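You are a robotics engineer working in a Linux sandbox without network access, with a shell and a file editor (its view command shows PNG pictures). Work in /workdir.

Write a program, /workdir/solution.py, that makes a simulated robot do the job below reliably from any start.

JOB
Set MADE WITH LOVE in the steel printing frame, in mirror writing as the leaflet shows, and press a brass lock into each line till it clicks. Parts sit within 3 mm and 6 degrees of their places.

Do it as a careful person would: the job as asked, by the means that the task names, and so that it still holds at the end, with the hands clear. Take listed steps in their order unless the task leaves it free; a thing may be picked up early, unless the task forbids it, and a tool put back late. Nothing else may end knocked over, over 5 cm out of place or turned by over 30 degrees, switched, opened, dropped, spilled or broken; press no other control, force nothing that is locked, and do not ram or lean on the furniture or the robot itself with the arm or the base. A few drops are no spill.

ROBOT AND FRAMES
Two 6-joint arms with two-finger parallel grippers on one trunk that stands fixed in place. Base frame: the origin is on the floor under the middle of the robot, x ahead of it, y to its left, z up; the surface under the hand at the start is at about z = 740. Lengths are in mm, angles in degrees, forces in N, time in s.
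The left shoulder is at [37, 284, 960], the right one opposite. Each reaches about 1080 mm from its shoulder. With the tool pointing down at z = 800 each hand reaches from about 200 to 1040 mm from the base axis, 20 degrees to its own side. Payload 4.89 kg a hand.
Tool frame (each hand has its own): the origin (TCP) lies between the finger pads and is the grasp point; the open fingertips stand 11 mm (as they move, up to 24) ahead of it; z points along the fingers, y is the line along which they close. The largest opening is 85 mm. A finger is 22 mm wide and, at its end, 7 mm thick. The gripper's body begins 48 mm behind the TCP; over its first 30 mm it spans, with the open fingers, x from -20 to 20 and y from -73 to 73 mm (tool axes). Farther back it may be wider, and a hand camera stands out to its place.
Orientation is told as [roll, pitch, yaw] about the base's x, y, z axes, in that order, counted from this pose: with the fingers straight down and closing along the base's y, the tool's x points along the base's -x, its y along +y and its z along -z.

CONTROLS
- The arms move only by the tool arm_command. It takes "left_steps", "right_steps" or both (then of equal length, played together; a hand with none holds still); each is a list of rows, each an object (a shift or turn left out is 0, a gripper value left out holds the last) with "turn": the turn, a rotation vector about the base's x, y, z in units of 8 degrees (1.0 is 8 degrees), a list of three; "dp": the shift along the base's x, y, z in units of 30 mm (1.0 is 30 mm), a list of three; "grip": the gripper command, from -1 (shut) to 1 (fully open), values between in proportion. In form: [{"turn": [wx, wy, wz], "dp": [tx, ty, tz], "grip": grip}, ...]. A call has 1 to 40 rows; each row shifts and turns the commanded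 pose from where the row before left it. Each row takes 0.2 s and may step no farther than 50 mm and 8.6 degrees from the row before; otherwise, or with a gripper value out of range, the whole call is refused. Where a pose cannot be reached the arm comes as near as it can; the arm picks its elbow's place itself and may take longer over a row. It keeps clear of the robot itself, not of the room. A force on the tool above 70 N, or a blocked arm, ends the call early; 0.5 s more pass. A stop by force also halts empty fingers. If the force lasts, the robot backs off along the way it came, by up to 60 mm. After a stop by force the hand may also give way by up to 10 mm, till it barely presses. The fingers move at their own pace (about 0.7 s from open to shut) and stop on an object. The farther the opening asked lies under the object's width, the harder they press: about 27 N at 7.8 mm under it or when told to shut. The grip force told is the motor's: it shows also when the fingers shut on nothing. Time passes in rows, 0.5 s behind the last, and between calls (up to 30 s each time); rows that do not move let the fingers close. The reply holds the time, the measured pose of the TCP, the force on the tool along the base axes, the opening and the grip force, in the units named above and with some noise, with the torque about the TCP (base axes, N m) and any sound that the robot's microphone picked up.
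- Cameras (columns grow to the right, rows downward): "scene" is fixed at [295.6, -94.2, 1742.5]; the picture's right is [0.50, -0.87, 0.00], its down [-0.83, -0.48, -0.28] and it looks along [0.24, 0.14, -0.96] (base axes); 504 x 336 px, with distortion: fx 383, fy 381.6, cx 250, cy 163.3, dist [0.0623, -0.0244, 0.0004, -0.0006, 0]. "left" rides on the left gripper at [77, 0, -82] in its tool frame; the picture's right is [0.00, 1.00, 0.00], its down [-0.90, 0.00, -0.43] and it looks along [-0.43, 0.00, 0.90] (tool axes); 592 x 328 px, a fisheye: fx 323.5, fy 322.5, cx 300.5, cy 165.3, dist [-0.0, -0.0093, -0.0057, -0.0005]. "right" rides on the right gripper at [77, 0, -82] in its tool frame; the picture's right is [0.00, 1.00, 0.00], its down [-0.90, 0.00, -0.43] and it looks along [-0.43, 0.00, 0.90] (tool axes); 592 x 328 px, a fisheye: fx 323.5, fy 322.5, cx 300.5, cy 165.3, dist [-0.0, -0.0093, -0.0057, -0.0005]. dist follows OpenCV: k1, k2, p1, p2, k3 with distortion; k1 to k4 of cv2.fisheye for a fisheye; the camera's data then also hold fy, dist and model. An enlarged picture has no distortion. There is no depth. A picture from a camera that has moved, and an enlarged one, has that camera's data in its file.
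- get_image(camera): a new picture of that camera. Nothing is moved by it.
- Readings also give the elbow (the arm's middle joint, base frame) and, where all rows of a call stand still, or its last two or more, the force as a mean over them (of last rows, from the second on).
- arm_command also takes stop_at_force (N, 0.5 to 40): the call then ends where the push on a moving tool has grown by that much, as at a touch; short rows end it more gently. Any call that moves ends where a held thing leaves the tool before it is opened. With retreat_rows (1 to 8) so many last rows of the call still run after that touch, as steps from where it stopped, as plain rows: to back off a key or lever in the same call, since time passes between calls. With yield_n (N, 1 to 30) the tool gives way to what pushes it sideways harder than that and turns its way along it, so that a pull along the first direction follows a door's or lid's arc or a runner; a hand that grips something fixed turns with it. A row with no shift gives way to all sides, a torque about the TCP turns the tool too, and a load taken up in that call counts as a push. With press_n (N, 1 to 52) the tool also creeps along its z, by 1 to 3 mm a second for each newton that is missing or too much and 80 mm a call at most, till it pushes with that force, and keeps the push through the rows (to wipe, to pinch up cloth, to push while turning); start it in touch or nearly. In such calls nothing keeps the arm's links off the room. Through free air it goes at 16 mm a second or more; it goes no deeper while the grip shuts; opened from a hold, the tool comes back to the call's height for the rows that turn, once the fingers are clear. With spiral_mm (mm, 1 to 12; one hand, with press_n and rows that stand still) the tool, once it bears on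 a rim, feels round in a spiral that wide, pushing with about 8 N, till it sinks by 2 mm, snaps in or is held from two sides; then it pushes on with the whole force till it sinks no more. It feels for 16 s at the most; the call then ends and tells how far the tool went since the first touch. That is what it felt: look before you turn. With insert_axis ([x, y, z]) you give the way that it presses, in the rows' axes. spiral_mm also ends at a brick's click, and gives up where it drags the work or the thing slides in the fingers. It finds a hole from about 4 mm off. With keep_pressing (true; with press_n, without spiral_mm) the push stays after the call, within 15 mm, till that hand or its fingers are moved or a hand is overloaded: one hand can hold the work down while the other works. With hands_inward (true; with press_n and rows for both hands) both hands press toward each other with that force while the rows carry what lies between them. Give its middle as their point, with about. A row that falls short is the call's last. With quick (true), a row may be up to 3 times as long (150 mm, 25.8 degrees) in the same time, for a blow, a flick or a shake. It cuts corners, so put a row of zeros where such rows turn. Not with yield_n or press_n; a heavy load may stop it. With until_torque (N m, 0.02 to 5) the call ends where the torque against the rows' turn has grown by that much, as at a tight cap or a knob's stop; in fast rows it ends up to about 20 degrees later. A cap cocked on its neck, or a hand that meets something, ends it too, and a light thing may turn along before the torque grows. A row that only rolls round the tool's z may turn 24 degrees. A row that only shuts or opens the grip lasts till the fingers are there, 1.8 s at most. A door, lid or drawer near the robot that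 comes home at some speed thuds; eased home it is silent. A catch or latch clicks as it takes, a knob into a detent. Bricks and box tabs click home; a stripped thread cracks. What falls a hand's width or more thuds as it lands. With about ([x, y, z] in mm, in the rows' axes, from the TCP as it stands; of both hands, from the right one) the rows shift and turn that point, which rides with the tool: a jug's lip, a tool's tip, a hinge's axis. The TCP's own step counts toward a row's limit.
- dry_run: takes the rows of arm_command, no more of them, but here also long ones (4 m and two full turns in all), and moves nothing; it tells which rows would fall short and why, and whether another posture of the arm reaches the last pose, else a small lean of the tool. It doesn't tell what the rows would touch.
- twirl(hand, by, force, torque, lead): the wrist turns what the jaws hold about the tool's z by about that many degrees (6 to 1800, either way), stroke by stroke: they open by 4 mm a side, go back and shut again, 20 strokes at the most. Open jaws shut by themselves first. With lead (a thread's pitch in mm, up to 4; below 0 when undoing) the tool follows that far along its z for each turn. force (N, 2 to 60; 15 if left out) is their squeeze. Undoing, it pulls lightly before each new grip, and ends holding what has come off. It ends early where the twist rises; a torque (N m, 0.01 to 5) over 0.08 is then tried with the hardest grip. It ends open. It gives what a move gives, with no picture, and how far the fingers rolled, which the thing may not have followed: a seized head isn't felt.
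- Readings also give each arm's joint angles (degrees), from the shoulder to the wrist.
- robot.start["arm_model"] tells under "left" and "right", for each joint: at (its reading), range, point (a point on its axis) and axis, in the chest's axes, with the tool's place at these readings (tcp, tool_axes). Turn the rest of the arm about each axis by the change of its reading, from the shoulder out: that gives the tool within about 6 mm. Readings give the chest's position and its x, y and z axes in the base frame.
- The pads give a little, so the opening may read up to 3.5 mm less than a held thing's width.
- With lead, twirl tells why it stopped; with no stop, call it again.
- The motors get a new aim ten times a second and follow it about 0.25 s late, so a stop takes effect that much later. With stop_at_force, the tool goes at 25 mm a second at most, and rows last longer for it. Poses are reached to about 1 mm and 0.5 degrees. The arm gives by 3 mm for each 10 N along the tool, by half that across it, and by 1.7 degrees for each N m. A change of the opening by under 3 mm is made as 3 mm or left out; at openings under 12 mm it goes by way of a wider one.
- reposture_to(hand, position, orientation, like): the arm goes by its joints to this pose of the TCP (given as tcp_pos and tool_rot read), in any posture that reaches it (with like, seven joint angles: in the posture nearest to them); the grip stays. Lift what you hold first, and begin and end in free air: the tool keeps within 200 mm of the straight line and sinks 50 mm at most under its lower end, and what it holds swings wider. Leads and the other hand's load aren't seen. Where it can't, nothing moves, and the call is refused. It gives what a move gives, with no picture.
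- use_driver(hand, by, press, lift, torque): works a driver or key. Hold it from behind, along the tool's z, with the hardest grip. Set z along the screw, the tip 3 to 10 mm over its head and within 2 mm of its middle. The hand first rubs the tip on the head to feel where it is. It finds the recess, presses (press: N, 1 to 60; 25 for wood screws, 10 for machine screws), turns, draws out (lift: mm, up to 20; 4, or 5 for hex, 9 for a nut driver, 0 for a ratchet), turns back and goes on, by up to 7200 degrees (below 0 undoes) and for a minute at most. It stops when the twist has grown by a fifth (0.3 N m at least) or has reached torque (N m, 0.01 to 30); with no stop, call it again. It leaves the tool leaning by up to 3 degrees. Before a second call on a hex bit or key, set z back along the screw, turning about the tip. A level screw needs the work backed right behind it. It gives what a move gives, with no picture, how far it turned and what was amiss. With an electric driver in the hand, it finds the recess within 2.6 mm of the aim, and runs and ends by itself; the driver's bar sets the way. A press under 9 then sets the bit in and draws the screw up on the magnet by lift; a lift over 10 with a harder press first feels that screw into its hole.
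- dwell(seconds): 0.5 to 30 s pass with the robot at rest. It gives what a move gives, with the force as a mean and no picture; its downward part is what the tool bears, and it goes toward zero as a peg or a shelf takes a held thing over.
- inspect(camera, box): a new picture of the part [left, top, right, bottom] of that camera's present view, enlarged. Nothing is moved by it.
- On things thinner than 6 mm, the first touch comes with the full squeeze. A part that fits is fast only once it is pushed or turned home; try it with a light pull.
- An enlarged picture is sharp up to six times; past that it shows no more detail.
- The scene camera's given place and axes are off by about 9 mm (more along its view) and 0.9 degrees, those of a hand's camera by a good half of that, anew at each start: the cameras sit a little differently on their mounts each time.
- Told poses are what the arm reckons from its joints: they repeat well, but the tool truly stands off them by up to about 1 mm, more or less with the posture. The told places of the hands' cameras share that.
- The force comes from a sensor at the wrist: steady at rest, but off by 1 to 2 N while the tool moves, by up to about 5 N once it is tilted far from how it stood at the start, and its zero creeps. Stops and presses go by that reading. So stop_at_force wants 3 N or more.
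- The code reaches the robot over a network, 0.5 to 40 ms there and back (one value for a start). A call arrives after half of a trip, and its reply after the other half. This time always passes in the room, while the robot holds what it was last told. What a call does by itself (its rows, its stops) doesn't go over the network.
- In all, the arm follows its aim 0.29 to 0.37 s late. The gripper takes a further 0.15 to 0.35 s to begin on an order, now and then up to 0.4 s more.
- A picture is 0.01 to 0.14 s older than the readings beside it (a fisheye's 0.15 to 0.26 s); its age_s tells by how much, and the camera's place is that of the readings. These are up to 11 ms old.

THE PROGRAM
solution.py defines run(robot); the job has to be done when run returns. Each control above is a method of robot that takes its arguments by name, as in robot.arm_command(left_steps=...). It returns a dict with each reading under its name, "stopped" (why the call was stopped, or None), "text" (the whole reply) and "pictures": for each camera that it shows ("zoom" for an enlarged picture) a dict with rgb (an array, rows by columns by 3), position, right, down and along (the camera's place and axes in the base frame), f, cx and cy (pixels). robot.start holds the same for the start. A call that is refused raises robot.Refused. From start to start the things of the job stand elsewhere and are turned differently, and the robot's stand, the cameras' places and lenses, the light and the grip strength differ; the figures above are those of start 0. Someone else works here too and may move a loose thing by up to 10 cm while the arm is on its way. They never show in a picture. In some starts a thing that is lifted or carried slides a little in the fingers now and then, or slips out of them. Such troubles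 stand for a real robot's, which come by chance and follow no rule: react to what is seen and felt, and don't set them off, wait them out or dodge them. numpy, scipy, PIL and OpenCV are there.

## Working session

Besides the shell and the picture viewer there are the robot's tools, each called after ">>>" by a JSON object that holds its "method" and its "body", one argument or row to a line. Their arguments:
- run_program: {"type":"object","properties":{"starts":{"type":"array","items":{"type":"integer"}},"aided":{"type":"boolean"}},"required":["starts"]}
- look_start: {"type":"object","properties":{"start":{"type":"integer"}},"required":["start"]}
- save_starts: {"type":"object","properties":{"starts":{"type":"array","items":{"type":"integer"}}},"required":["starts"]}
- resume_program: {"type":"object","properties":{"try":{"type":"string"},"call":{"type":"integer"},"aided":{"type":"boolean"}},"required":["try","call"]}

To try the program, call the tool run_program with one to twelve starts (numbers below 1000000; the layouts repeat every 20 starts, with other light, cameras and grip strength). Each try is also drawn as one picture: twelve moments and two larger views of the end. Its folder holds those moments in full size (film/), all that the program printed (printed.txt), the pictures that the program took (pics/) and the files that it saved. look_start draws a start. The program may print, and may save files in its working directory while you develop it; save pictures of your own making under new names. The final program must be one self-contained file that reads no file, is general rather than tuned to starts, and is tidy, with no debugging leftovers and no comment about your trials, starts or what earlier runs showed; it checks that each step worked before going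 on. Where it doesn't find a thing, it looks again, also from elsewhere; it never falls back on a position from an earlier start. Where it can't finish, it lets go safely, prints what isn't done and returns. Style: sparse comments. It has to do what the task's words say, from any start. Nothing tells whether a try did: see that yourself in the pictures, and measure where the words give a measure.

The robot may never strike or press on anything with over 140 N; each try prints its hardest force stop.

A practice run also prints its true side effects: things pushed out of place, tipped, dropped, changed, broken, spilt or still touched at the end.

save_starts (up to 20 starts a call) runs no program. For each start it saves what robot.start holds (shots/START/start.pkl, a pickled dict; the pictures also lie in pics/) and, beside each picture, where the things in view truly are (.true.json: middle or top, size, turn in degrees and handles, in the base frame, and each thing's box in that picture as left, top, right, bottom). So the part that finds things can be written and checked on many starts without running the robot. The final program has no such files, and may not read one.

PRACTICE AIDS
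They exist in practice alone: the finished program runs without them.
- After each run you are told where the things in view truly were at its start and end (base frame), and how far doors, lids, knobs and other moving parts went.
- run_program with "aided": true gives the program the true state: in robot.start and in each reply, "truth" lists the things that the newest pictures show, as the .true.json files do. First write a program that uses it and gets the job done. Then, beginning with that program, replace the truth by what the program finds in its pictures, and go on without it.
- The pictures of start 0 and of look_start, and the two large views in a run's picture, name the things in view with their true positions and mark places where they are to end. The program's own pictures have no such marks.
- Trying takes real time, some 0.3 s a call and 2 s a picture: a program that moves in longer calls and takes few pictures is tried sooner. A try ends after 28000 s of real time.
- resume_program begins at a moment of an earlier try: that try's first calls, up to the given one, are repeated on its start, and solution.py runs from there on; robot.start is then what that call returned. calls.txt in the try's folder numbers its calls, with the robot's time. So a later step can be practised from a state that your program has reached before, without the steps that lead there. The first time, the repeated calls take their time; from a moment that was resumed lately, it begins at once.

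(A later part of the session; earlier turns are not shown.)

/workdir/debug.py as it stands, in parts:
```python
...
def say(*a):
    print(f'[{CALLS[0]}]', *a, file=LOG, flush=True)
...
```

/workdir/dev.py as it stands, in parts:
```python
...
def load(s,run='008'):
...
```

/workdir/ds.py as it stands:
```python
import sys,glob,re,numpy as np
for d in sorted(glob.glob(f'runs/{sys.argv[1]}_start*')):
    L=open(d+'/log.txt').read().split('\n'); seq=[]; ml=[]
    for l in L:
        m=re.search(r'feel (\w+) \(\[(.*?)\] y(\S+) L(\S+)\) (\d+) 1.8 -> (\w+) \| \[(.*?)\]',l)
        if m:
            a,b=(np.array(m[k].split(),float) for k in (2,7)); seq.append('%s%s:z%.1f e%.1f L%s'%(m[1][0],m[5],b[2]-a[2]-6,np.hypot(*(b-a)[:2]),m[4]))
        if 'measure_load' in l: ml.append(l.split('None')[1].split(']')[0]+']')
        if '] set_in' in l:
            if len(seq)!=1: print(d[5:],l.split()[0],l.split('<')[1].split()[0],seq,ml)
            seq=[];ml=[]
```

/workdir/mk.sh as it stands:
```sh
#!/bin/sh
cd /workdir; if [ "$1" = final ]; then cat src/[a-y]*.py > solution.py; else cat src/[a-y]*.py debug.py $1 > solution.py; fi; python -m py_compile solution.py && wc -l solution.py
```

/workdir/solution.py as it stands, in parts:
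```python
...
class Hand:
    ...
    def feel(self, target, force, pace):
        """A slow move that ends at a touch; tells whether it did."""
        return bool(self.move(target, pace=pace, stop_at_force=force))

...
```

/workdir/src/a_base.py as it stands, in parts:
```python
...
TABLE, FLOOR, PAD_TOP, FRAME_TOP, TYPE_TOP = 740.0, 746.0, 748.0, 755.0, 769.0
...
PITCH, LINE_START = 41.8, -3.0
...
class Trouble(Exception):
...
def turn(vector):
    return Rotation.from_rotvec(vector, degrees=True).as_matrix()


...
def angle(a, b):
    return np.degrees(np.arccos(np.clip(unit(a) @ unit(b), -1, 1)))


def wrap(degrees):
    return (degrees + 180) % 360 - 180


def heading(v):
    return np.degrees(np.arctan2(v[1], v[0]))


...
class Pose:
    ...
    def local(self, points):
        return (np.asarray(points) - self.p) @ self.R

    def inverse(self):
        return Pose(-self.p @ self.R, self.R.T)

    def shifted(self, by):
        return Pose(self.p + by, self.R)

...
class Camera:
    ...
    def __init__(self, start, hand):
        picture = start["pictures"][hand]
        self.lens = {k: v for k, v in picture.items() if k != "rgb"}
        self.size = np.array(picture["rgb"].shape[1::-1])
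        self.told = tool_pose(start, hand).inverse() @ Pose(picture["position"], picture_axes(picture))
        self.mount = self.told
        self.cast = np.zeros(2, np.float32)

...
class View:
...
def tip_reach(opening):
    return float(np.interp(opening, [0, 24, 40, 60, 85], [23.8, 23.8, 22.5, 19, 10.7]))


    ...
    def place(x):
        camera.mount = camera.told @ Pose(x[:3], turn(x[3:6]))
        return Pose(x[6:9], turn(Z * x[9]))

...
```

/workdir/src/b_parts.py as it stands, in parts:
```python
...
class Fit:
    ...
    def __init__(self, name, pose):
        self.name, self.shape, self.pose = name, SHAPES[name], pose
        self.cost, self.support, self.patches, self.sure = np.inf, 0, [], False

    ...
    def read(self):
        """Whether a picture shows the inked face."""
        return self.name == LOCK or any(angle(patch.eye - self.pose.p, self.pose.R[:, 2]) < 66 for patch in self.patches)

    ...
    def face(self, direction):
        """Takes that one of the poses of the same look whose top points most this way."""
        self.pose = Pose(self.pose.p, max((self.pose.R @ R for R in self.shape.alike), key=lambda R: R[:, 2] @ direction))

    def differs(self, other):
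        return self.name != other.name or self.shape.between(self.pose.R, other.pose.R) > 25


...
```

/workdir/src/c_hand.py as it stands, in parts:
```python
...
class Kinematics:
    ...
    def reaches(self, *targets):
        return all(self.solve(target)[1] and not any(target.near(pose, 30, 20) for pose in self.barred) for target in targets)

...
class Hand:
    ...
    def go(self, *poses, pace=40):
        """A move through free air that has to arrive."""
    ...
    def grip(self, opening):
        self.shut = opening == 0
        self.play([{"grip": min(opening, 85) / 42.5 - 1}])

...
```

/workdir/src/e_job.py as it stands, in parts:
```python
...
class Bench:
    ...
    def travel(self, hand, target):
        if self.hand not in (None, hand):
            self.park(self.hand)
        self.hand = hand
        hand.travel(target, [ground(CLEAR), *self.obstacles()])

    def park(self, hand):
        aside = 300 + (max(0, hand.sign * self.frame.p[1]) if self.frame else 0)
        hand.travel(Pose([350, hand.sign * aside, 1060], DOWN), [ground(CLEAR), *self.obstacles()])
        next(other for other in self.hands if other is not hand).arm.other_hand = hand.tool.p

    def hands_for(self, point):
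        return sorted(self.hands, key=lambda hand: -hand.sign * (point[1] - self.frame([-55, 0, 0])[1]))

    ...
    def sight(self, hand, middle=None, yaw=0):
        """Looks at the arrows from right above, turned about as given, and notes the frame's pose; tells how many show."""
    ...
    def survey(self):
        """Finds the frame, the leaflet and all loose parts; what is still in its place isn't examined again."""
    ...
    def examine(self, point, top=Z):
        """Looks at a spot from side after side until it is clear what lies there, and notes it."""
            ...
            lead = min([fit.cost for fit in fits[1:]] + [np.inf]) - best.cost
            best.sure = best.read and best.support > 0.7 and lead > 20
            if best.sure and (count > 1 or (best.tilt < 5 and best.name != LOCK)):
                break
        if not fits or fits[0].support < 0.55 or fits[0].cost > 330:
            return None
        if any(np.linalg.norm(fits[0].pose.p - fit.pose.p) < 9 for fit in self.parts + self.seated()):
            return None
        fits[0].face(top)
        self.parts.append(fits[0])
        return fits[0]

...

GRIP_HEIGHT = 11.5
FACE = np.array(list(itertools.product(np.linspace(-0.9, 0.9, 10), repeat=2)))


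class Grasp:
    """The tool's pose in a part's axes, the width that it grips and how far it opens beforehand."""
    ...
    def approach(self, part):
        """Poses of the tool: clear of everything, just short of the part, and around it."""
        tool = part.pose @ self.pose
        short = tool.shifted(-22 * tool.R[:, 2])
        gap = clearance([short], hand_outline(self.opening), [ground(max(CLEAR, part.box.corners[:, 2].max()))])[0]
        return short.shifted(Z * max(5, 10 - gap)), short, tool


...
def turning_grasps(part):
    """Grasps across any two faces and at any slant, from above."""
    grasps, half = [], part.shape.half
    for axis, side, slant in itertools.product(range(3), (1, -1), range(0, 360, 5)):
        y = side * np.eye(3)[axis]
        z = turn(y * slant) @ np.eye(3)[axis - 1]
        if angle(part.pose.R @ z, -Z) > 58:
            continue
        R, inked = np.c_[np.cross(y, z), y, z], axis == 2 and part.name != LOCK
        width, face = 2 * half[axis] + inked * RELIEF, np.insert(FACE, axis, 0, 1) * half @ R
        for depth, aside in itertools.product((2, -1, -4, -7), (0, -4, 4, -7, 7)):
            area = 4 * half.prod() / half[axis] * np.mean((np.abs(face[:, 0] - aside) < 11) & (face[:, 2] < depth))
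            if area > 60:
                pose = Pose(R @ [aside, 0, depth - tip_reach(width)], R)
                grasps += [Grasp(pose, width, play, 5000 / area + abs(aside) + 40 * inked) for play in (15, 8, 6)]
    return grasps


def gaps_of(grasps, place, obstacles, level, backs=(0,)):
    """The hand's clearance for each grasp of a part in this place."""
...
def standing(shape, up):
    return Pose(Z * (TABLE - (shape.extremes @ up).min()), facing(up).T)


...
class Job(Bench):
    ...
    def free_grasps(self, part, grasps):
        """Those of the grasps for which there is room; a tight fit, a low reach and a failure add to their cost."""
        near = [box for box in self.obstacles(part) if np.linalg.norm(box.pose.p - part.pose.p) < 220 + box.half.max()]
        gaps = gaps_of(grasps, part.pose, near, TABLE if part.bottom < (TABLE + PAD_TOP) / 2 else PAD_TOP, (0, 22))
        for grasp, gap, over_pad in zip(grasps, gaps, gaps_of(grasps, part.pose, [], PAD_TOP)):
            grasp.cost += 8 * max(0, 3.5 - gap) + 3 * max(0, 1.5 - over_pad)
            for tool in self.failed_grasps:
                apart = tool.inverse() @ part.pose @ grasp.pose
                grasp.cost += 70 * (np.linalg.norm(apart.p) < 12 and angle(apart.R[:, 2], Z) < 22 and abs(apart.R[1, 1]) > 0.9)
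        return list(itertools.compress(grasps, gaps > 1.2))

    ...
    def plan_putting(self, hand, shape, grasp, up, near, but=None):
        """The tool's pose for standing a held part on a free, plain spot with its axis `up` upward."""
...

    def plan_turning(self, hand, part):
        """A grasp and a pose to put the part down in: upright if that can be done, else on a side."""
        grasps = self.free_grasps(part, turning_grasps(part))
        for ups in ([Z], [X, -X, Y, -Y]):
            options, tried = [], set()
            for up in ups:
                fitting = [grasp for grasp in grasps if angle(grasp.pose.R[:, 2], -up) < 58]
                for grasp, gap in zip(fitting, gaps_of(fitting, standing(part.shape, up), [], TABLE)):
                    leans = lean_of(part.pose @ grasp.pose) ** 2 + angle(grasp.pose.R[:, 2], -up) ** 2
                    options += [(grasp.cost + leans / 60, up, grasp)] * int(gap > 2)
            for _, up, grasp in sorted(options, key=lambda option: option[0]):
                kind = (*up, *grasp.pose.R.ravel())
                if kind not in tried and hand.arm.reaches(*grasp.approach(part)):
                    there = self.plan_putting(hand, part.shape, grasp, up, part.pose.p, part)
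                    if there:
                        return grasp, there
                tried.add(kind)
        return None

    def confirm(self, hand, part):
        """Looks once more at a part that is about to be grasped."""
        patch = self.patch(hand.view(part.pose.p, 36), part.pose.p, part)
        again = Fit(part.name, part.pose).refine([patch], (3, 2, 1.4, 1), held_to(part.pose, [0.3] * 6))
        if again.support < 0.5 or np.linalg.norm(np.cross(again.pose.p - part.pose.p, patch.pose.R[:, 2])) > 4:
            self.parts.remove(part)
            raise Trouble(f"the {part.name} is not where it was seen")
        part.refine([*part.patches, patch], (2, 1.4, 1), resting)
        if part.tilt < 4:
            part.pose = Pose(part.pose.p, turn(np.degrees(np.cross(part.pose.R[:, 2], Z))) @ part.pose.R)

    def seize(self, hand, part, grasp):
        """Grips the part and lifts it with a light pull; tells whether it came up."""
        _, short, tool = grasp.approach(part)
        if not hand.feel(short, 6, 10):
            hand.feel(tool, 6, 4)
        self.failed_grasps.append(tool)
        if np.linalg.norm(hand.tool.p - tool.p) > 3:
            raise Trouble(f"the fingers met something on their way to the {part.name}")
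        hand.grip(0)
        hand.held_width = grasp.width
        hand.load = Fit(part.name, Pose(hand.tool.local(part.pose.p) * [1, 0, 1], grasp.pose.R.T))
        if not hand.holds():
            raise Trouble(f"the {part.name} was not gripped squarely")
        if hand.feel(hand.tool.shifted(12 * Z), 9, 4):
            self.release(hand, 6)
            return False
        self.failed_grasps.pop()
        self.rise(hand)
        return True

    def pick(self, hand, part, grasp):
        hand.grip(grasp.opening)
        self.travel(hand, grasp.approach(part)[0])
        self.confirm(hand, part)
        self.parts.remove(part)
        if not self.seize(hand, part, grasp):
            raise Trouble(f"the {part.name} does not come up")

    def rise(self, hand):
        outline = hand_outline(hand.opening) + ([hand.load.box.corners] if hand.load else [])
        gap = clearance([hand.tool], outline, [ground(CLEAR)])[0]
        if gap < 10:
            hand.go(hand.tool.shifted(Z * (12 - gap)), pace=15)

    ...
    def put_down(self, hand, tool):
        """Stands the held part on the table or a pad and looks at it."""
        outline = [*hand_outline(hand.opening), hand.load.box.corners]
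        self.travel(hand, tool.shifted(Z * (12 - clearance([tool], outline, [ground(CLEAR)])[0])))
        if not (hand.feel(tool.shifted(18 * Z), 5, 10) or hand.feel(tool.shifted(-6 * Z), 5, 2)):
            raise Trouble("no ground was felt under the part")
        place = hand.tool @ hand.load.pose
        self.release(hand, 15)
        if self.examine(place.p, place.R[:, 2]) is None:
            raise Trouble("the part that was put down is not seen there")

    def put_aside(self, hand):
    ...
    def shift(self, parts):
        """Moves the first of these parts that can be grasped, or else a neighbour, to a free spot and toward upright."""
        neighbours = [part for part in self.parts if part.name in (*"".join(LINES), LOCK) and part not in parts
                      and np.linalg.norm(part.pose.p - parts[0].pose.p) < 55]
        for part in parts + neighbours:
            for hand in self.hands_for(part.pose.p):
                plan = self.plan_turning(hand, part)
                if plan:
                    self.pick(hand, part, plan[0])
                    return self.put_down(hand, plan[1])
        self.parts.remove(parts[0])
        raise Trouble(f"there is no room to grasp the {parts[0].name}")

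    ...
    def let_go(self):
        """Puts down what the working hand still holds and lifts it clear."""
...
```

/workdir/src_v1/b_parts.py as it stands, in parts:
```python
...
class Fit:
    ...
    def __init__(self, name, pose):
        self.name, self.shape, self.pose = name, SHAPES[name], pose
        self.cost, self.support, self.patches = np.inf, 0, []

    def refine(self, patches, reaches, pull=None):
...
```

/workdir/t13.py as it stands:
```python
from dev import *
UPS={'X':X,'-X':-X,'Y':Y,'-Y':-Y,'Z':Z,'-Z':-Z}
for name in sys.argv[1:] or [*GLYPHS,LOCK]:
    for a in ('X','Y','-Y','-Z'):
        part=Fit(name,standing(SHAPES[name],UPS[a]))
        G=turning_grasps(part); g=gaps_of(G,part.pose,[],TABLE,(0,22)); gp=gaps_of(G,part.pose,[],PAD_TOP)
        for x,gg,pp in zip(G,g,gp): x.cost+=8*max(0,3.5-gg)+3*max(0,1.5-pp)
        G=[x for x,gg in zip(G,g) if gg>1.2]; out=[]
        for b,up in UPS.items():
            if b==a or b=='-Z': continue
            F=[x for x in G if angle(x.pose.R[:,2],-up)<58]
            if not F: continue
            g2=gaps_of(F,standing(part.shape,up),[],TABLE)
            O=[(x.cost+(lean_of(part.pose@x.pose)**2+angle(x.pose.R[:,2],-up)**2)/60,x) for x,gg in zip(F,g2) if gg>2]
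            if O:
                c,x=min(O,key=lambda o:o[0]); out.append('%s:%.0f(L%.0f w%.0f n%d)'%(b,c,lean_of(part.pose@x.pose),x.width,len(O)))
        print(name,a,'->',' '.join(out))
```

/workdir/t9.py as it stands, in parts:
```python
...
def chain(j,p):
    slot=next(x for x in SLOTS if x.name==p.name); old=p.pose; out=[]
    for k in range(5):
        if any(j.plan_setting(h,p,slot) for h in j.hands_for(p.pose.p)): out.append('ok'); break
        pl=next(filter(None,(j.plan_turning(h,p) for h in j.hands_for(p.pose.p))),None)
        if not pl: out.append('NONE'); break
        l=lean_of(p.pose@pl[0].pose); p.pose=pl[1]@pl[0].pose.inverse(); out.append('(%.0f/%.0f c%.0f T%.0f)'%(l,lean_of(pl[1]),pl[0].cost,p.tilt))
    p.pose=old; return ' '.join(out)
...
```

```bash
cd /workdir && awk -F'[][]' '$2>=664 && $2<=682' runs/011_start71/log.txt | cut -c1-220; echo; awk -F'[][]' '$2>=1012 && $2<=1052' runs/011_start73/log.txt | cut -c1-220; python ds.py 011; grep TRUE runs/011_start73/log.txt
```

```text
[664] pick  left <lock [485.2 155.6 764.8] y-52.3 T0 c70 s0.80 n3> G([-5.   0.  25.8] z[ 0.  0. -1.] w24 o39 c20) -> None  
[666] sight  left -> 3 ([561.1  75.8 755.6] y-58.8 L0.0) 
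[668]    fit lock [ 0.3 -0.4  0.4] [-0.   0.1  0. ] s0.85 c118
[668] measure_load  left -> None [-5.1 -0.4 25.4] [0. 0. 0.] 
[670] feel left ([506.3 167.2 794.5] y121.2 L0.0) 5 5 -> False | [506.1 166.9 794.6] F[-0.7, 0.1, 0.4] w24.0 g28.9   
[671] feel left ([509.8 160.7 794.6] y121.2 L0.2) 4 0.8 -> False | [509.2 162.  794.2] F[-3.7, 2.2, 1.1] w24.0 g28.8   
[672] feel left ([509.4 162.1 775.5] y121.2 L0.0) 10 1.8 -> True | [509.3 162.2 782.8] F[-2.1, 4.3, 1.4] w24.0 g28.6  stopped in row 11 (left hand): the force on the tool changed by as muc 
[673] play {'press_n': 22} | [509.6 161.8 780.6] F[-5.0, 5.9, 19.6] w24.0 g28.6   
[674] grip left 32.0 -> None | [509.1 162.4 780.8] F[-0.3, 0.4, 1.1] w32.0 g0.1   
[676] set_in  left <lock [-97.    0.    0.5] y0.0 T0 cinf s0.00 n0> -> None  
[677]    fit lock [ 0.2 -0.1  0. ] [ 0.  -0.   0.2] s0.80 c168
[677] inspect_slot  left <lock [-97.    0.    0.5] y0.0 T0 cinf s0.00 n0> -> True  
[677] step  -> None  
[678] grip left 0 -> None | [509.1 161.9 814.7] F[-0.7, -0.3, 0.0] w0.0 g22.9   
[680] play {'stop_at_force': 5} | [508.2 163.8 789.6] F[-0.8, 0.8, 1.6] w0.0 g19.5 snap stopped in row 15 (left hand): the force on the tool changed by as muc clock: 1031.4
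[680] feel left ([508.  163.5 786.4] y121.2 L0.0) 5 2.5 -> True | [508.2 163.8 789.6] F[-0.8, 0.8, 1.6] w0.0 g19.5 snap stopped in row 15 (left hand): the force on the tool changed by as muc 
[681] secure  <lock [-97.    0.    0.5] y0.0 T0 cinf s0.00 n0> -> None  
[681] step  -> None  
[681] plan_setting  right <lock [511.  -38.9 757.2] y24.4 T1 c55 s0.79 n3> <lock [-96.  -41.8   0.5] y0.0 T0 cinf s0.00 n0> -> G([-5.   0.  25.8] z[ 0.  0. -1.] w24 o39 c20)  
[682] grip right 39 -> None | [ 349.5 -299.3 1059.3] F[-0.4, -0.5, -0.6] w38.8 g0.1   

[1014]    fit lock [-0.3 -0.2 -0.1] [-0.  -0.6 -0. ] s0.94 c23
[1014] measure_load  left -> None [ 3.5 -0.4 27.1] [  0.   0. 180.] 
[1016] feel left ([689.6 188.1 795. ] y-147.3 L0.0) 5 5 -> False | [689.6 188.7 795.2] F[-1.2, -0.6, 0.1] w24.0 g22.8   
[1017] feel left ([683.  184.5 795.2] y-147.3 L0.1) 4 0.8 -> True | [686.2 186.7 796.2] F[1.3, 0.2, 0.3] w24.0 g22.7  stopped in row 10 (left hand): the force on the tool changed by as muc 
[1018] feel left ([686.7 186.2 776. ] y-147.3 L0.0) 10 1.8 -> True | [686.5 187.1 789.4] F[0.9, -0.9, 0.3] w24.0 g23.0  stopped in row 8 (left hand): the force on the tool changed by as much 
[1020] feel left ([690.1 187.4 795. ] y-147.3 L0.0) 5 5 -> False | [689.5 188.2 795.4] F[-1.0, -1.6, -0.1] w24.0 g22.2   
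[1021] feel left ([683.3 184.2 795.4] y-147.3 L0.1) 4 0.8 -> True | [687.2 185.6 795.8] F[0.6, 0.1, 0.5] w24.0 g22.5  stopped in row 9 (left hand): the force on the tool changed by as much 
[1022] feel left ([687.3 185.5 776. ] y-147.3 L0.0) 10 1.8 -> True | [687.  186.1 780.9] F[-0.5, 0.2, 0.5] w24.0 g23.1  stopped in row 13 (left hand): the force on the tool changed by as muc 
[1023] play {'press_n': 22} | [687.3 186.5 778.7] F[-6.5, 0.5, 21.1] w24.0 g22.7   
[1024] grip left 32.0 -> None | [687.3 186.6 778.7] F[-1.1, -1.4, 1.2] w31.9 g0.1   
[1026] set_in  left <lock [-96.  -41.8   0.5] y0.0 T0 cinf s0.00 n0> -> None  
[1027]    fit lock [-1.3  0.1  0. ] [ 0.  -0.   0.2] s0.57 c387
[1027] inspect_slot  left <lock [-96.  -41.8   0.5] y0.0 T0 cinf s0.00 n0> -> True  
[1027] step  -> None  
[1028] grip left 0 -> None | [687.7 187.2 815.2] F[-1.1, -1.1, 0.4] w0.0 g17.4   
[1030] feel left ([687.7 186.5 785.2] y-147.3 L0.0) 5 2.5 -> True | [687.4 185.9 788.8] F[-1.6, -1.0, 1.8] w0.0 g17.5  stopped in row 15 (left hand): the force on the tool changed by as muc 
[1031] play {'press_n': 30} | [687.5 185.9 788.7] F[-8.9, 1.2, 29.9] w0.0 g13.4   
[1032] play {'press_n': 45} | [687.7 186.  788.6] F[-13.0, 2.3, 45.1] w0.0 g13.2   
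[1035] grip left 32 -> None | [687.8 186.  815.9] F[-1.2, -0.8, 0.2] w31.9 g0.0   
[1037] feel left ([687.3 186.2 802.7] y-147.3 L0.0) 6 10 -> False | [687.1 187.2 802.7] F[-1.1, -1.5, 1.1] w31.9 g0.0   
[1038] feel left ([687.3 186.2 780.7] y-147.3 L0.0) 6 4 -> False | [687.9 185.4 780.6] F[-1.0, -0.5, 0.9] w31.9 g0.1   
[1039] grip left 0 -> None | [687.5 185.9 781. ] F[-2.5, 1.7, 1.7] w24.0 g22.8   
[1040] feel left ([687.5 185.9 793. ] y-147.3 L0.4) 9 4 -> False | [687.4 185.8 792.4] F[-0.7, -1.3, -0.4] w24.0 g23.0   
[1043] feel left ([692.8 284.  793.6] y180.0 L0.0) 5 10 -> False | [692.9 283.4 793.9] F[-0.7, -1.0, 1.2] w24.0 g22.9   
[1044] feel left ([692.8 284.  769.6] y180.0 L0.0) 5 2 -> True | [693.  283.9 782.7] F[-1.1, -1.0, 1.5] w24.0 g22.9  stopped in row 8 (left hand): the force on the tool changed by as much 
[1045] grip left 39.0 -> None | [693.  283.9 782.7] F[-1.4, -0.8, 1.0] w39.1 g0.0   
[1050] examine  [688.2 284.  756.6] [ 0.  0. -1.] -> <lock [689.2 283.6 757.5] y179.6 T179 c42 s0.91 n2>  
[1050] put_down  left ([692.8 284.  775.6] y180.0 L0.0) -> None  
[1050] secure  <lock [-96.  -41.8   0.5] y0.0 T0 cinf s0.00 n0> -> None  
[1050] step  -> None  
[1050] plan_setting  left <lock [689.2 283.6 757.5] y179.6 T179 c42 s0.91 n2> <lock [-96.  -41.8   0.5] y0.0 T0 cinf s0.00 n0> -> None  
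[1050] plan_setting  right <lock [689.2 283.6 757.5] y179.6 T179 c42 s0.91 n2> <lock [-96.  -41.8   0.5] y0.0 T0 cinf s0.00 n0> -> None  
[1050] plan_turning  left <lock [689.2 283.6 757.5] y179.6 T179 c42 s0.91 n2> -> G([  0.  -14.2 -20.3] z[0.  0.6 0.8] w16.0 o31.0 c47) ([679.8 301.6 766.2] y-60.0 L55.0)  
[1051] grip left 31.0 -> None | [681.8 241.4 859.3] F[-0.4, -0.6, 1.0] w31.2 g0.0   
011_start73 [105] M [] [' [-0.8 -0.2 25.7]']
011_start73 [502] O [] []
011_start73 [1026] lock ['l10:z8.2 e0.2 L0.0', 'l10:z7.4 e0.9 L0.0', 'l10:z-1.1 e0.7 L0.0'] [' [ 3.8 -0.5 27. ]', ' [ 3.5 -0.4 27.1]']
011_start82 [152] D ['l10:z8.0 e0.8 L0.0', 'l10:z-0.8 e0.2 L0.0'] [' [-2.6  0.  24.7]', ' [-2.6  0.  24.4]']
011_start89 [625] E ['r10:z9.6 e0.4 L0.0', 'r10:z1.2 e0.8 L0.0'] [' [-3.6  0.1 25.4]', ' [-3.3  0.1 25.1]']
011_start89 [673] lock [] []
[1136] TRUE letter m block [-16.1  41.5   3. ] 0 0
[1136] TRUE letter a block [-40.   41.5   3. ] 0 0
[1136] TRUE letter d block [-61.1  42.1   3. ] 0 0
[1136] TRUE letter e block [-79.9  42.4   3. ] 0 0
[1136] TRUE letter w block [-18.1  -0.1   3. ] 0 0
[1136] TRUE letter i block [-39.7  -0.4   3. ] 0 0
[1136] TRUE letter t block [-55.   0.   3.] 0 0
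[1136] TRUE letter h block [-77.5   0.3   3. ] -180 0
[1136] TRUE letter l block [-12.1 -42.2   3. ] 0 0
[1136] TRUE letter o block [-33.7 -42.5   3. ] -180 0
[1136] TRUE letter v block [-59.8 -42.2   3. ] 0 0
[1136] TRUE letter e block [-80.  -42.2   3. ] 0 0
[1136] TRUE brass lock [-98.9 -41.9   1. ] -180 0
[1136] TRUE brass lock [-99.1   0.    1. ] -180 0
[1136] TRUE brass lock [-97.9  42.2   1. ] -180 0
```

```bash
cd /workdir && python - <<'E'
import re
p='src/e_job.py'; s=open(p).read()
def rep(a,b):
    global s
    assert s.count(a)==1,(s.count(a),a); s=s.replace(a,b)
rep("GRIP_HEIGHT = 11.5\n","GRIP_HEIGHT = 11.5\nLAST_RESORT = 500\n")
rep("itertools.product((2, -1, -4, -7), (0, -4, 4, -7, 7)):","itertools.product((2, -1, -2.5, -4, -7), (0, -4, 4, -7, 7)):")
rep("""            if area > 60:
                pose = Pose(R @ [aside, 0, depth - tip_reach(width)], R)
                grasps += [Grasp(pose, width, play, 5000 / area + abs(aside) + 40 * inked) for play in (15, 8, 6)]
""","""            if area > 40:
                pose = Pose(R @ [aside, 0, depth - tip_reach(width)], R)
                cost = 5000 / area + abs(aside) + 40 * inked + LAST_RESORT * (area < 60)
                grasps += [Grasp(pose, width, play, cost) for play in (15, 8, 6)]
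""")
rep("grasp.cost += 8 * max(0, 3.5 - gap) + 3 * max(0, 1.5 - over_pad)\n","grasp.cost += 8 * max(0, 3.5 - gap) + 3 * max(0, 1.5 - over_pad) + LAST_RESORT * (gap < 1.2)\n")
rep("gaps > 1.2))","gaps > 0))")
rep("""        for ups in ([Z], [X, -X, Y, -Y]):
            options, tried = [], set()
            for up in ups:
                fitting = [grasp for grasp in grasps if angle(grasp.pose.R[:, 2], -up) < 58]
""","""        sides = [up for up in (X, -X, Y, -Y) if not (part.placed and part.pose.R[2] @ up > 0.9)]
        for ups, limit in (([Z], LAST_RESORT), (sides, LAST_RESORT), ([Z, *sides], np.inf)):
            options, tried = [], set()
            for up in ups:
                fitting = [grasp for grasp in grasps if grasp.cost < limit and angle(grasp.pose.R[:, 2], -up) < 58]
""")
rep("""        if self.examine(place.p, place.R[:, 2]) is None:
            raise Trouble("the part that was put down is not seen there")
""","""        part = self.examine(place.p, place.R[:, 2])
        if part is None:
            raise Trouble("the part that was put down is not seen there")
        part.placed = True
""")
open(p,'w').write(s)
p='src/b_parts.py'; s=open(p).read()
rep("self.cost, self.support, self.patches, self.sure = np.inf, 0, [], False","self.cost, self.support, self.patches = np.inf, 0, []\n        self.sure = self.placed = False")
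open(p,'w').write(s)
E
python t13.py I lock L
```

```text
I X -> Y:222(L55 w23 n57) -Y:222(L55 w23 n57) Z:194(L50 w24 n27)
I Y -> X:208(L40 w23 n45) -X:208(L40 w23 n45) Z:124(L40 w12 n213)
I -Y -> X:208(L40 w23 n45) -X:208(L40 w23 n45) Z:124(L40 w12 n213)
I -Z -> X:174(L40 w24 n57) -X:174(L40 w24 n57) Y:122(L40 w12 n303) -Y:122(L40 w12 n303)
lock X -> Y:146(L35 w19 n144) -Y:146(L35 w19 n144) Z:167(L55 w24 n45)
lock Y -> X:140(L55 w19 n126) -X:140(L55 w19 n126) Z:127(L45 w16 n192)
lock -Y -> X:140(L55 w19 n126) -X:140(L55 w19 n126) Z:127(L45 w16 n192)
lock -Z -> X:172(L40 w24 n45) -X:172(L40 w24 n45) Y:134(L35 w16 n207) -Y:134(L35 w16 n207)
L X -> Y:182(L35 w23 n168) -Y:182(L35 w23 n168) Z:149(L40 w24 n75)
L Y -> X:174(L45 w23 n147) -X:174(L45 w23 n147) Z:124(L40 w17 n213)
L -Y -> X:174(L45 w23 n147) -X:174(L45 w23 n147) Z:124(L40 w17 n213)
L -Z -> X:134(L50 w24 n123) -X:134(L50 w24 n123) Y:122(L40 w17 n303) -Y:122(L40 w17 n303)
```

```bash
cd /workdir && python - <<'E'
p='src/e_job.py'; s=open(p).read()
def rep(a,b):
    global s
    assert s.count(a)==1,(s.count(a),a); s=s.replace(a,b)
rep("    def plan_turning(self, hand, part):\n","    def plan_turning(self, hand, part, limit):\n")
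rep("        grasps = self.free_grasps(part, turning_grasps(part))\n","        grasps = [grasp for grasp in self.free_grasps(part, turning_grasps(part)) if grasp.cost < limit]\n")
rep("        for ups, limit in (([Z], LAST_RESORT), (sides, LAST_RESORT), ([Z, *sides], np.inf)):\n","        for ups in ([Z], sides):\n")
rep("if grasp.cost < limit and angle(grasp.pose.R[:, 2], -up) < 58]","if angle(grasp.pose.R[:, 2], -up) < 58]")
rep("""        for part in parts + neighbours:
            for hand in self.hands_for(part.pose.p):
                plan = self.plan_turning(hand, part)
""","""        for limit, part in itertools.product((LAST_RESORT, np.inf), parts + neighbours):
            for hand in self.hands_for(part.pose.p):
                plan = self.plan_turning(hand, part, limit)
""")
open(p,'w').write(s)
E
cat > inj2.py <<'E'

def work(self):
    rng = np.random.default_rng(int(self.hands[0].robot.start['pictures']['scene']['rgb'].sum()))
    for hand in self.hands: self.park(hand)
    self.survey()
    def truth():
        T = self.hand.robot.get_image(camera=self.hand.side).get('truth', []); SHOTS.append(dict(call=CALLS[0], point=None))
        say('TRUTH', [(t['name'][7], self.frame.local(t['centre']).round(1).tolist(), round(wrap(t['yaw'] - heading(self.frame.R[:, 0]))), t['tilt']) for t in T if ' i ' in t['name']])
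    def upright():
        for _ in range(5):
            try:
                part = next((p for p in self.parts if p.name == 'I'), None)
                if part is None: raise Trouble('no I')
                if part.tilt < 5 and part.bottom < 750 and np.linalg.norm(part.pose.p - self.frame([-55, 0, 0])) > 100: return part
                self.shift([part]); truth()
            except Trouble as e:
                say('TROUBLE', e); self.let_go(); self.survey()
    for mode in ('table', 'pocket', 'pocket'):
        part = upright()
        if part is None: return
        hand = self.hands_for(part.pose.p)[0]
        up = X * rng.choice([-1, 1])
        G = [g for g in self.free_grasps(part, turning_grasps(part)) if g.cost < LAST_RESORT and g.width == 24 and angle(g.pose.R[:, 2], -up) < 58]
        G = [g for g, gap in zip(G, gaps_of(G, standing(part.shape, up), [], TABLE)) if gap > 1 and hand.arm.reaches(*g.approach(part))]
        if not G: say('no grasp'); self.shift([part]); continue
        g = min(G, key=lambda g: g.cost)
        if mode == 'table':
            there = self.plan_putting(hand, part.shape, g, up, part.pose.p, part)
            self.pick(hand, part, g); self.put_down(hand, there); truth()
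        else:
            self.pick(hand, part, g); self.sight(hand)
            rest = standing(part.shape, up); yaw0 = heading(self.frame.R[:, 0]) - heading(rest.R[:, 2])
            for yaw in rng.permutation([0, 180]) if rng.random() < 0.5 else rng.permutation([0, 90, 180, 270]):
                R = turn(Z * (yaw0 + yaw)) @ rest.R
                tool = Pose(self.frame([-50, rng.choice([-1, 0, 1]) * PITCH, 8.5]) - R[:, 2] * 1.5, R) @ hand.load.pose.inverse()
                if hand.arm.reaches(tool, tool.shifted(60 * Z)): break
            self.travel(hand, tool.shifted(50 * Z)); hand.go(tool, pace=8); hand.grip(40); hand.load = None; self.rise(hand); truth()
            self.survey()
    upright()
Job.work = work
E
sed -i 's/plan_turning(h,p)/plan_turning(h,p,500)/' t9.py; ./mk.sh inj2.py
```

```text
1671 solution.py
```

>>> {"method": "run_program", "body": {
  "starts": [72,74],
  "aided": true
}}

```text
start 72: the program ran to its end; ended at 788 s after 496 calls; force stops 0; side effects: none; picture: runs/012_start72/film.png
truly, at the start (base frame, mm): steel printing frame middle [652.0, 107.0, 747.0], turned -88.0 degrees; letter m block middle [754.0, -64.0, 760.0], turned 85.0 degrees; letter a block middle [569.0, 306.0, 760.0], turned -115.0 degrees; letter d block middle [721.0, 441.0, 760.0], turned 108.0 degrees; letter e block middle [722.0, 267.0, 760.0], turned 179.0 degrees; letter w block middle [514.0, 281.0, 760.0], turned 60.0 degrees; letter i block middle [581.0, -153.0, 760.0], turned -134.0 degrees; letter t block middle [706.0, 486.0, 760.0], turned 106.0 degrees; letter h block middle [705.0, 310.0, 760.0], turned -6.0 degrees; letter l block middle [473.0, -88.0, 748.0], turned -165.0 degrees; letter o block middle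 [620.0, 403.0, 760.0], turned -99.0 degrees; letter v block middle [591.0, 1.0, 760.0], turned 81.0 degrees; letter e block middle [619.0, -102.0, 760.0], turned -157.0 degrees; brass lock middle [578.0, 248.0, 757.0], turned 7.0 degrees; brass lock middle [541.0, -220.0, 757.0], turned 55.0 degrees; brass lock middle [509.0, -156.0, 757.0], turned 130.0 degrees
truly, at the end (base frame, mm): steel printing frame middle [652.0, 107.0, 747.0], turned -88.0 degrees; letter m block middle [754.0, -64.0, 760.0], turned 85.0 degrees; letter a block middle [569.0, 306.0, 760.0], turned -115.0 degrees; letter d block middle [721.0, 441.0, 760.0], turned 108.0 degrees; letter e block middle [722.0, 267.0, 760.0], turned 179.0 degrees; letter w block middle [514.0, 281.0, 760.0], turned 60.0 degrees; letter i block middle [526.0, 109.0, 746.0], turned -160.0 degrees; letter t block middle [706.0, 486.0, 760.0], turned 106.0 degrees; letter h block middle [705.0, 310.0, 760.0], turned -6.0 degrees; letter l block middle [473.0, -88.0, 748.0], turned -165.0 degrees; letter o block middle [620.0, 403.0, 760.0], turned -99.0 degrees; letter v block middle [591.0, 1.0, 760.0], turned 81.0 degrees; letter e block middle [619.0, -102.0, 760.0], turned -157.0 degrees; brass lock middle [578.0, 248.0, 757.0], turned 7.0 degrees; brass lock middle [541.0, -220.0, 757.0], turned 55.0 degrees; brass lock middle [509.0, -156.0, 757.0], turned 130.0 degrees
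Not done: the M of MADE, the A of MADE, the D of MADE, the E of MADE, the lock of MADE, the W of WITH, the I of WITH, the T of WITH, the H of WITH, the lock of WITH, the L of LOVE, the O of LOVE, the V of LOVE, the E of LOVE, the lock of LOVE.

start 74: the program crashed; ended at 417 s after 252 calls; force stops 0; side effects: none; picture: runs/012_start74/film.png
truly, at the start (base frame, mm): steel printing frame middle [637.0, 79.0, 747.0], turned 90.0 degrees; letter m block middle [563.0, -15.0, 752.0], turned 163.0 degrees; letter a block middle [437.0, 279.0, 755.0], turned 170.0 degrees; letter d block middle [515.0, 191.0, 760.0], turned 35.0 degrees; letter e block middle [569.0, 339.0, 760.0], turned -21.0 degrees; letter w block middle [626.0, 197.0, 760.0], turned 180.0 degrees; letter i block middle [484.0, -127.0, 760.0], turned 107.0 degrees; letter t block middle [643.0, 364.0, 760.0], turned 150.0 degrees; letter h block middle [743.0, 401.0, 756.0], turned -153.0 degrees; letter l block middle [469.0, -195.0, 760.0], turned 71.0 degrees; letter o block middle [610.0, 249.0, 760.0], turned -4.0 degrees; letter v block middle [702.0, -230.0, 760.0], turned 159.0 degrees; letter e block middle [694.0, -182.0, 760.0], turned -136.0 degrees; brass lock middle [720.0, 239.0, 757.0], turned 153.0 degrees; brass lock middle [583.0, -194.0, 757.0], turned -95.0 degrees; brass lock middle [607.0, -102.0, 757.0], turned -173.0 degrees
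truly, at the end (base frame, mm): steel printing frame middle [637.0, 79.0, 747.0], turned 90.0 degrees; letter m block middle [563.0, -15.0, 752.0], turned 163.0 degrees; letter a block middle [437.0, 279.0, 755.0], turned 170.0 degrees; letter d block middle [515.0, 191.0, 760.0], turned 35.0 degrees; letter e block middle [569.0, 339.0, 760.0], turned -21.0 degrees; letter w block middle [626.0, 197.0, 760.0], turned 180.0 degrees; letter i block middle [518.0, 81.0, 746.0], turned -119.0 degrees; letter t block middle [643.0, 364.0, 760.0], turned 150.0 degrees; letter h block middle [743.0, 401.0, 756.0], turned -153.0 degrees; letter l block middle [469.0, -195.0, 760.0], turned 71.0 degrees; letter o block middle [610.0, 249.0, 760.0], turned -4.0 degrees; letter v block middle [702.0, -230.0, 760.0], turned 159.0 degrees; letter e block middle [694.0, -182.0, 760.0], turned -136.0 degrees; brass lock middle [720.0, 239.0, 757.0], turned 153.0 degrees; brass lock middle [583.0, -194.0, 757.0], turned -95.0 degrees; brass lock middle [607.0, -102.0, 757.0], turned -173.0 degrees
Not done: the M of MADE, the A of MADE, the D of MADE, the E of MADE, the lock of MADE, the W of WITH, the I of WITH, the T of WITH, the H of WITH, the lock of WITH, the L of LOVE, the O of LOVE, the V of LOVE, the E of LOVE, the lock of LOVE.
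Traceback (most recent call last):
  File "solution.py", line 1621, in run
    try: _run(Spy(robot))
         ~~~~^^^^^^^^^^^^
  File "solution.py", line 1555, in run
    job.work()
    ~~~~~~~~^^
  File "solution.py", line 1668, in work
    self.travel(hand, tool.shifted(50 * Z)); hand.go(tool, pace=8); hand.grip(40); hand.load = None; self.rise(hand); truth()
                                             ~~~~~~~^^^^^^^^^^^^^^
  File "solution.py", line 761, in go
    raise Trouble(f"the {self.side} arm did not arrive ({stopped or 'out of reach'})")
<run_path>.Trouble: the left arm did not arrive (out of reach)
```

```bash
cd /workdir; for s in 72 74; do echo == $s; grep -E "TRUTH|plan_turning|TROUBLE|examine.*<I|pick|no grasp" runs/012_start$s/log.txt | cut -c1-200 | head -64; done
```

```text
== 72
[75] examine  [ 582. -154.  758.] -> <I [ 580.4 -152.5  760. ] y-134.1 T1 c73 s0.95 n1>  
[99] pick  right <I [ 581.1 -152.5  758.4] y-134.5 T0 c67 s0.88 n2> G([-19.    0.   16.4] z[ 0.6  0.  -0.8] w24.0 o39.0 c83) -> None  
[110] examine  [559.6 -99.4 754.2] [-0.8  0.6 -0. ] -> <I [559.3 -99.5 754.3] y-55.6 T92 c67 s0.91 n2>  
[111] TRUTH [('i', [147.3, -99.9, -0.1], 132, 90)]
[111] plan_turning  right <I [559.3 -99.5 754.3] y-55.6 T92 c67 s0.91 n2> 500 -> G([-20.    0.   17.6] z[ 0.6  0.  -0.8] w24.0 o39.0 c104) ([541.2 -93.2 767.6] y160.0 L40.0)  
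[119] pick  right <I [559.3 -99.5 754.5] y-44.2 T92 c75 s0.89 n3> G([-20.    0.   17.6] z[ 0.6  0.  -0.8] w24.0 o39.0 c104) -> None  
[127] examine  [559.5 -99.9 759.2] [-0. -0.  1.] -> <I [ 559.9 -100.3  759.1] y158.6 T1 c58 s0.96 n1>  
[128] TRUTH [('i', [149.3, -98.9, 5.9], 67, 0)]
[136] pick  right <I [ 560.1 -100.3  758.4] y158.8 T0 c63 s0.92 n2> G([19.   0.  16.4] z[-0.6  0.  -0.8] w24.0 o39.0 c89) -> None  
[143] TRUTH [('i', [-49.4, 42.3, -3.2], -3, 90)]
[176] examine  [692. 102. 758.] -> <I [693.9 105.2 752.2] y45.7 T92 c64 s0.85 n2>  
[176] plan_turning  right <I [693.9 105.2 752.2] y45.7 T92 c64 s0.85 n2> 500 -> None  
[176] plan_turning  left <I [693.9 105.2 752.2] y45.7 T92 c64 s0.85 n2> 500 -> None  
[176] plan_turning  right <I [693.9 105.2 752.2] y45.7 T92 c64 s0.85 n2> inf -> G([-27.8   4.    0. ] z[ 1. -0.  0.] w23.0 o31.0 c1217) ([690.1 -30.7 773.8] y-170.0 L0.0)  
[182] pick  right <I [693.9 105.1 752.3] y56.0 T92 c89 s0.75 n3> G([-27.8   4.    0. ] z[ 1. -0.  0.] w23.0 o31.0 c1217) TROUBLE the I was not gripped squarely
[182] TROUBLE the I was not gripped squarely
[218] examine  [690. 126. 758.] -> <I [693.1 127.4 751.8] y44.6 T91 c87 s0.76 n2>  
[218] plan_turning  left <I [693.1 127.4 751.8] y44.6 T91 c87 s0.76 n2> 500 -> None  
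[218] plan_turning  right <I [693.1 127.4 751.8] y44.6 T91 c87 s0.76 n2> 500 -> None  
[218] plan_turning  left <I [693.1 127.4 751.8] y44.6 T91 c87 s0.76 n2> inf -> G([-27.8   0.    0. ] z[1. 0. 0.] w24.0 o30.0 c1182) ([694.  -30.  773.8] y-100.0 L0.0)  
[226] pick  left <I [693.  127.5 751.7] y42.7 T91 c82 s0.74 n3> G([-27.8   0.    0. ] z[1. 0. 0.] w24.0 o30.0 c1182) -> None  
[236] examine  [694.4 -30.4 754.4] [ 0.2  1.  -0. ] -> <I [694.2 -29.9 754.5] y-93.3 T92 c55 s0.88 n2>  
[237] TRUTH [('i', [82.5, 38.6, -1.2], 129, 90)]
[237] plan_turning  right <I [694.2 -29.9 754.5] y-93.3 T92 c55 s0.88 n2> 500 -> G([-21.5   0.   15.1] z[ 0.8  0.  -0.6] w24.0 o39.0 c103) ([ 692.8 -106.7  765.1] y120.0 L55.0)  
[245] pick  right <I [694.3 -30.  754.2] y-106.0 T91 c52 s0.89 n3> G([-21.5   0.   15.1] z[ 0.8  0.  -0.6] w24.0 o39.0 c103) -> None  
[253] examine  [681.9 -88.3 758.7] [-0. -0.  1.] -> <I [681.3 -87.8 759.3] y120.7 T1 c62 s0.96 n1>  
[254] TRUTH [('i', [141.0, 23.4, 4.8], -152, 0)]
[262] pick  right <I [681.5 -88.  758.5] y121.1 T0 c64 s0.91 n2> G([-19.    0.   16.4] z[ 0.6  0.  -0.8] w24.0 o39.0 c88) -> None  
[271] TRUTH [('i', [-48.2, -41.8, -3.2], -89, 90)]
[304] examine  [608. 100. 758.] -> <I [611.3  99.3 751.7] y165.0 T92 c216 s0.75 n2>  
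[304] plan_turning  right <I [611.3  99.3 751.7] y165.0 T92 c216 s0.75 n2> 500 -> None  
[304] plan_turning  left <I [611.3  99.3 751.7] y165.0 T92 c216 s0.75 n2> 500 -> None  
[304] plan_turning  right <I [611.3  99.3 751.7] y165.0 T92 c216 s0.75 n2> inf -> None  
[304] plan_turning  left <I [611.3  99.3 751.7] y165.0 T92 c216 s0.75 n2> inf -> None  
[304] TROUBLE there is no room to grasp the I
[339] examine  [608.  98. 758.] -> <I [611.2  99.4 752.2] y8.7 T93 c261 s0.74 n3>  
[339] plan_turning  right <I [611.2  99.4 752.2] y8.7 T93 c261 s0.74 n3> 500 -> None  
[339] plan_turning  left <I [611.2  99.4 752.2] y8.7 T93 c261 s0.74 n3> 500 -> None  
[339] plan_turning  right <I [611.2  99.4 752.2] y8.7 T93 c261 s0.74 n3> inf -> G([-27.8   0.    0. ] z[1. 0. 0.] w24.0 o39.0 c1149) ([530.  100.  773.8] y60.0 L0.0)  
[345] pick  right <I [611.1  99.3 752.2] y12.5 T92 c228 s0.69 n4> G([-27.8   0.    0. ] z[1. 0. 0.] w24.0 o39.0 c1149) TROUBLE the I was not gripped squarely
[345] TROUBLE the I was not gripped squarely
[387] examine  [608. 110. 758.] -> <I [611.2 111.5 752. ] y179.8 T92 c231 s0.71 n5>  3.0s
[387] plan_turning  left <I [611.2 111.5 752. ] y179.8 T92 c231 s0.71 n5> 500 -> None  
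[387] plan_turning  right <I [611.2 111.5 752. ] y179.8 T92 c231 s0.71 n5> 500 -> None  
[387] plan_turning  left <I [611.2 111.5 752. ] y179.8 T92 c231 s0.71 n5> inf -> G([27.8  0.   0. ] z[-1.  0. -0.] w24.0 o39.0 c1149) ([528.  112.  773.8] y-160.0 L0.0)  
[393] pick  left <I [611.2 111.5 752. ] y177.3 T92 c212 s0.72 n6> G([27.8  0.   0. ] z[-1.  0. -0.] w24.0 o39.0 c1149) TROUBLE the I was not gripped squarely
[393] TROUBLE the I was not gripped squarely
[435] examine  [606. 126. 758.] -> <I [610.8 125.3 751.6] y-171.1 T92 c218 s0.70 n5>  3.2s
[435] plan_turning  left <I [610.8 125.3 751.6] y-171.1 T92 c218 s0.70 n5> 500 -> None  
[435] plan_turning  right <I [610.8 125.3 751.6] y-171.1 T92 c218 s0.70 n5> 500 -> None  
[435] plan_turning  left <I [610.8 125.3 751.6] y-171.1 T92 c218 s0.70 n5> inf -> None  
[435] plan_turning  right <I [610.8 125.3 751.6] y-171.1 T92 c218 s0.70 n5> inf -> None  
[435] TROUBLE there is no room to grasp the I
[474] examine  [608. 126. 758.] -> <I [610.7 125.3 751.8] y-167.1 T92 c230 s0.73 n5>  2.9s
[474] plan_turning  left <I [610.7 125.3 751.8] y-167.1 T92 c230 s0.73 n5> 500 -> None  
[474] plan_turning  right <I [610.7 125.3 751.8] y-167.1 T92 c230 s0.73 n5> 500 -> None  
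[474] plan_turning  left <I [610.7 125.3 751.8] y-167.1 T92 c230 s0.73 n5> inf -> G([27.8  0.   0. ] z[-1.  0. -0.] w24.0 o39.0 c1151) ([528.  110.  773.8] y-160.0 L0.0)  
[482] pick  left <I [610.6 125.3 751.8] y-171.3 T92 c216 s0.72 n6> G([27.8  0.   0. ] z[-1.  0. -0.] w24.0 o39.0 c1151) -> None  
[491] examine  [527.5 109.5 746.2] [-0.9 -0.3 -0. ] -> <I [527.2 109.6 746.2] y2.6 T92 c72 s0.91 n2>  
[492] TRUTH [('i', [-61.5, -125.5, -9.2], -72, 90)]
== 74
[89] examine  [ 484. -128.  758.] -> <I [ 483.6 -127.3  759. ] y107.3 T0 c60 s0.97 n1>  
[105] pick  right <I [ 484.  -127.5  758.4] y107.8 T0 c80 s0.81 n2> G([-18.4   0.   19.2] z[ 0.6  0.  -0.8] w24.0 o39.0 c98) -> None  
[115] examine  [ 531.9 -129.3  754.3] [-0.2  1.  -0. ] -> <I [ 531.4 -129.8  753.9] y-76.8 T91 c48 s0.92 n2>  
[116] TRUTH [('i', [-261.9, 105.5, -1.0], 59, 90)]
[116] plan_turning  right <I [ 531.4 -129.8  753.9] y-76.8 T91 c48 s0.92 n2> 500 -> G([-20.    0.   17.6] z[ 0.6  0.  -0.8] w24.0 o39.0 c106) ([ 513.2 -136.8  767.6] y-160.0 L40.0)  
[124] pick  right <I [ 531.5 -129.8  753.9] y-83.7 T92 c80 s0.77 n3> G([-20.    0.   17.6] z[ 0.6  0.  -0.8] w24.0 o39.0 c106) -> None  
[132] examine  [ 532.1 -130.2  758.2] [-0. -0.  1.] -> <I [ 531.4 -130.4  759.2] y19.7 T0 c74 s0.95 n1>  
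[133] TRUTH [('i', [-263.9, 104.5, 5.0], -70, 0)]
[141] pick  right <I [ 531.7 -130.6  758.4] y20.6 T0 c74 s0.89 n2> G([-19.    0.   16.4] z[ 0.6  0.  -0.8] w24.0 o39.0 c87) -> None  
[148] TRUTH [('i', [-49.9, 43.1, -2.7], 91, 90)]
[188] examine  [594.  82. 758.] -> <I [596.2  84.  752. ] y-177.2 T92 c232 s0.65 n5>  2.9s
[188] plan_turning  left <I [596.2  84.  752. ] y-177.2 T92 c232 s0.65 n5> 500 -> None  
[188] plan_turning  right <I [596.2  84.  752. ] y-177.2 T92 c232 s0.65 n5> 500 -> None  
[188] plan_turning  left <I [596.2  84.  752. ] y-177.2 T92 c232 s0.65 n5> inf -> G([27.8  0.   0. ] z[-1.  0. -0.] w24.0 o39.0 c1146) ([518.   84.  773.8] y180.0 L0.0)  
[196] pick  left <I [596.2  84.1 752. ] y178.5 T92 c223 s0.65 n6> G([27.8  0.   0. ] z[-1.  0. -0.] w24.0 o39.0 c1146) -> None  
[205] examine  [518.2  84.1 746.5] [-1.  0.  0.] -> <I [517.7  85.1 746.2] y-7.9 T93 c71 s0.95 n2>  
[206] TRUTH [('i', [-48.7, 120.9, -8.7], 90, 90)]
[206] plan_turning  left <I [517.7  85.1 746.2] y-7.9 T93 c71 s0.95 n2> 500 -> G([-21.5   0.   15.1] z[ 0.8  0.  -0.6] w24.0 o39.0 c132) ([507.2  67.3 765.1] y60.0 L55.0)  
[214] pick  left <I [517.5  85.1 746.4] y-8.3 T92 c71 s0.91 n3> G([-21.5   0.   15.1] z[ 0.8  0.  -0.6] w24.0 o39.0 c132) -> None  
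[222] examine  [517.8  85.5 751. ] [0. 0. 1.] -> <I [517.8  85.7 750.2] y60.3 T0 c46 s0.97 n1>  
[223] TRUTH [('i', [-47.7, 118.9, -2.7], -30, 0)]
[231] pick  left <I [517.8  85.6 750.3] y60.4 T0 c60 s0.93 n2> G([-18.4   0.   19.2] z[ 0.6  0.  -0.8] w24.0 o39.0 c112) -> None  
[248] examine  [518.3  81.8 746.5] [-0.5 -0.9  0. ] -> <I [518.4  81.8 746.1] y-147.5 T91 c47 s0.90 n2>  
```

```bash
cd /workdir && python - <<'E'
p='src/e_job.py'; s=open(p).read()
def rep(a,b):
    global s
    assert s.count(a)==1,(s.count(a),a); s=s.replace(a,b)
rep("""        if part.tilt < 4:
            part.pose = Pose(part.pose.p, turn(np.degrees(np.cross(part.pose.R[:, 2], Z))) @ part.pose.R)
""","        part.level()\n")
rep("        fits[0].face(top)\n","        fits[0].face(top)\n        fits[0].level()\n")
rep("            hand.feel(tool, 6, 4)\n","            hand.feel(tool.shifted(1.5 * (grasp.cost > LAST_RESORT) * tool.R[:, 2]), 6, 4)\n")
rep("gaps > 0))","gaps > -0.3))")
open(p,'w').write(s)
p='src/b_parts.py'; s=open(p).read()
rep("    def differs(self, other):","""    def level(self):
        up = max([*self.pose.R.T, *-self.pose.R.T], key=lambda axis: axis[2])
        if angle(up, Z) < 4:
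            self.pose = Pose(self.pose.p, turn(np.degrees(np.cross(up, Z))) @ self.pose.R)

    def differs(self, other):""")
open(p,'w').write(s)
E
./mk.sh final; awk 'length>130' solution.py | wc -l; awk 'length>120' solution.py | wc -l; python -m pyflakes solution.py 2>&1 | head
```

```text
1563 solution.py
0
15
python3.13: No module named pyflakes
```

```bash
cd /workdir && ./mk.sh && ls runs/011_start71 runs/011_start71/film | head -30
```

```text
1636 solution.py
runs/011_start71:
calls.txt
film
film.png
log.pkl
log.txt
pics
printed.txt
solution.py

runs/011_start71/film:
00_0s.png
01_35s.png
02_75s.png
03_127s.png
04_188s.png
05_264s.png
06_366s.png
07_507s.png
08_659s.png
09_813s.png
10_954s.png
11_1088s.png
```

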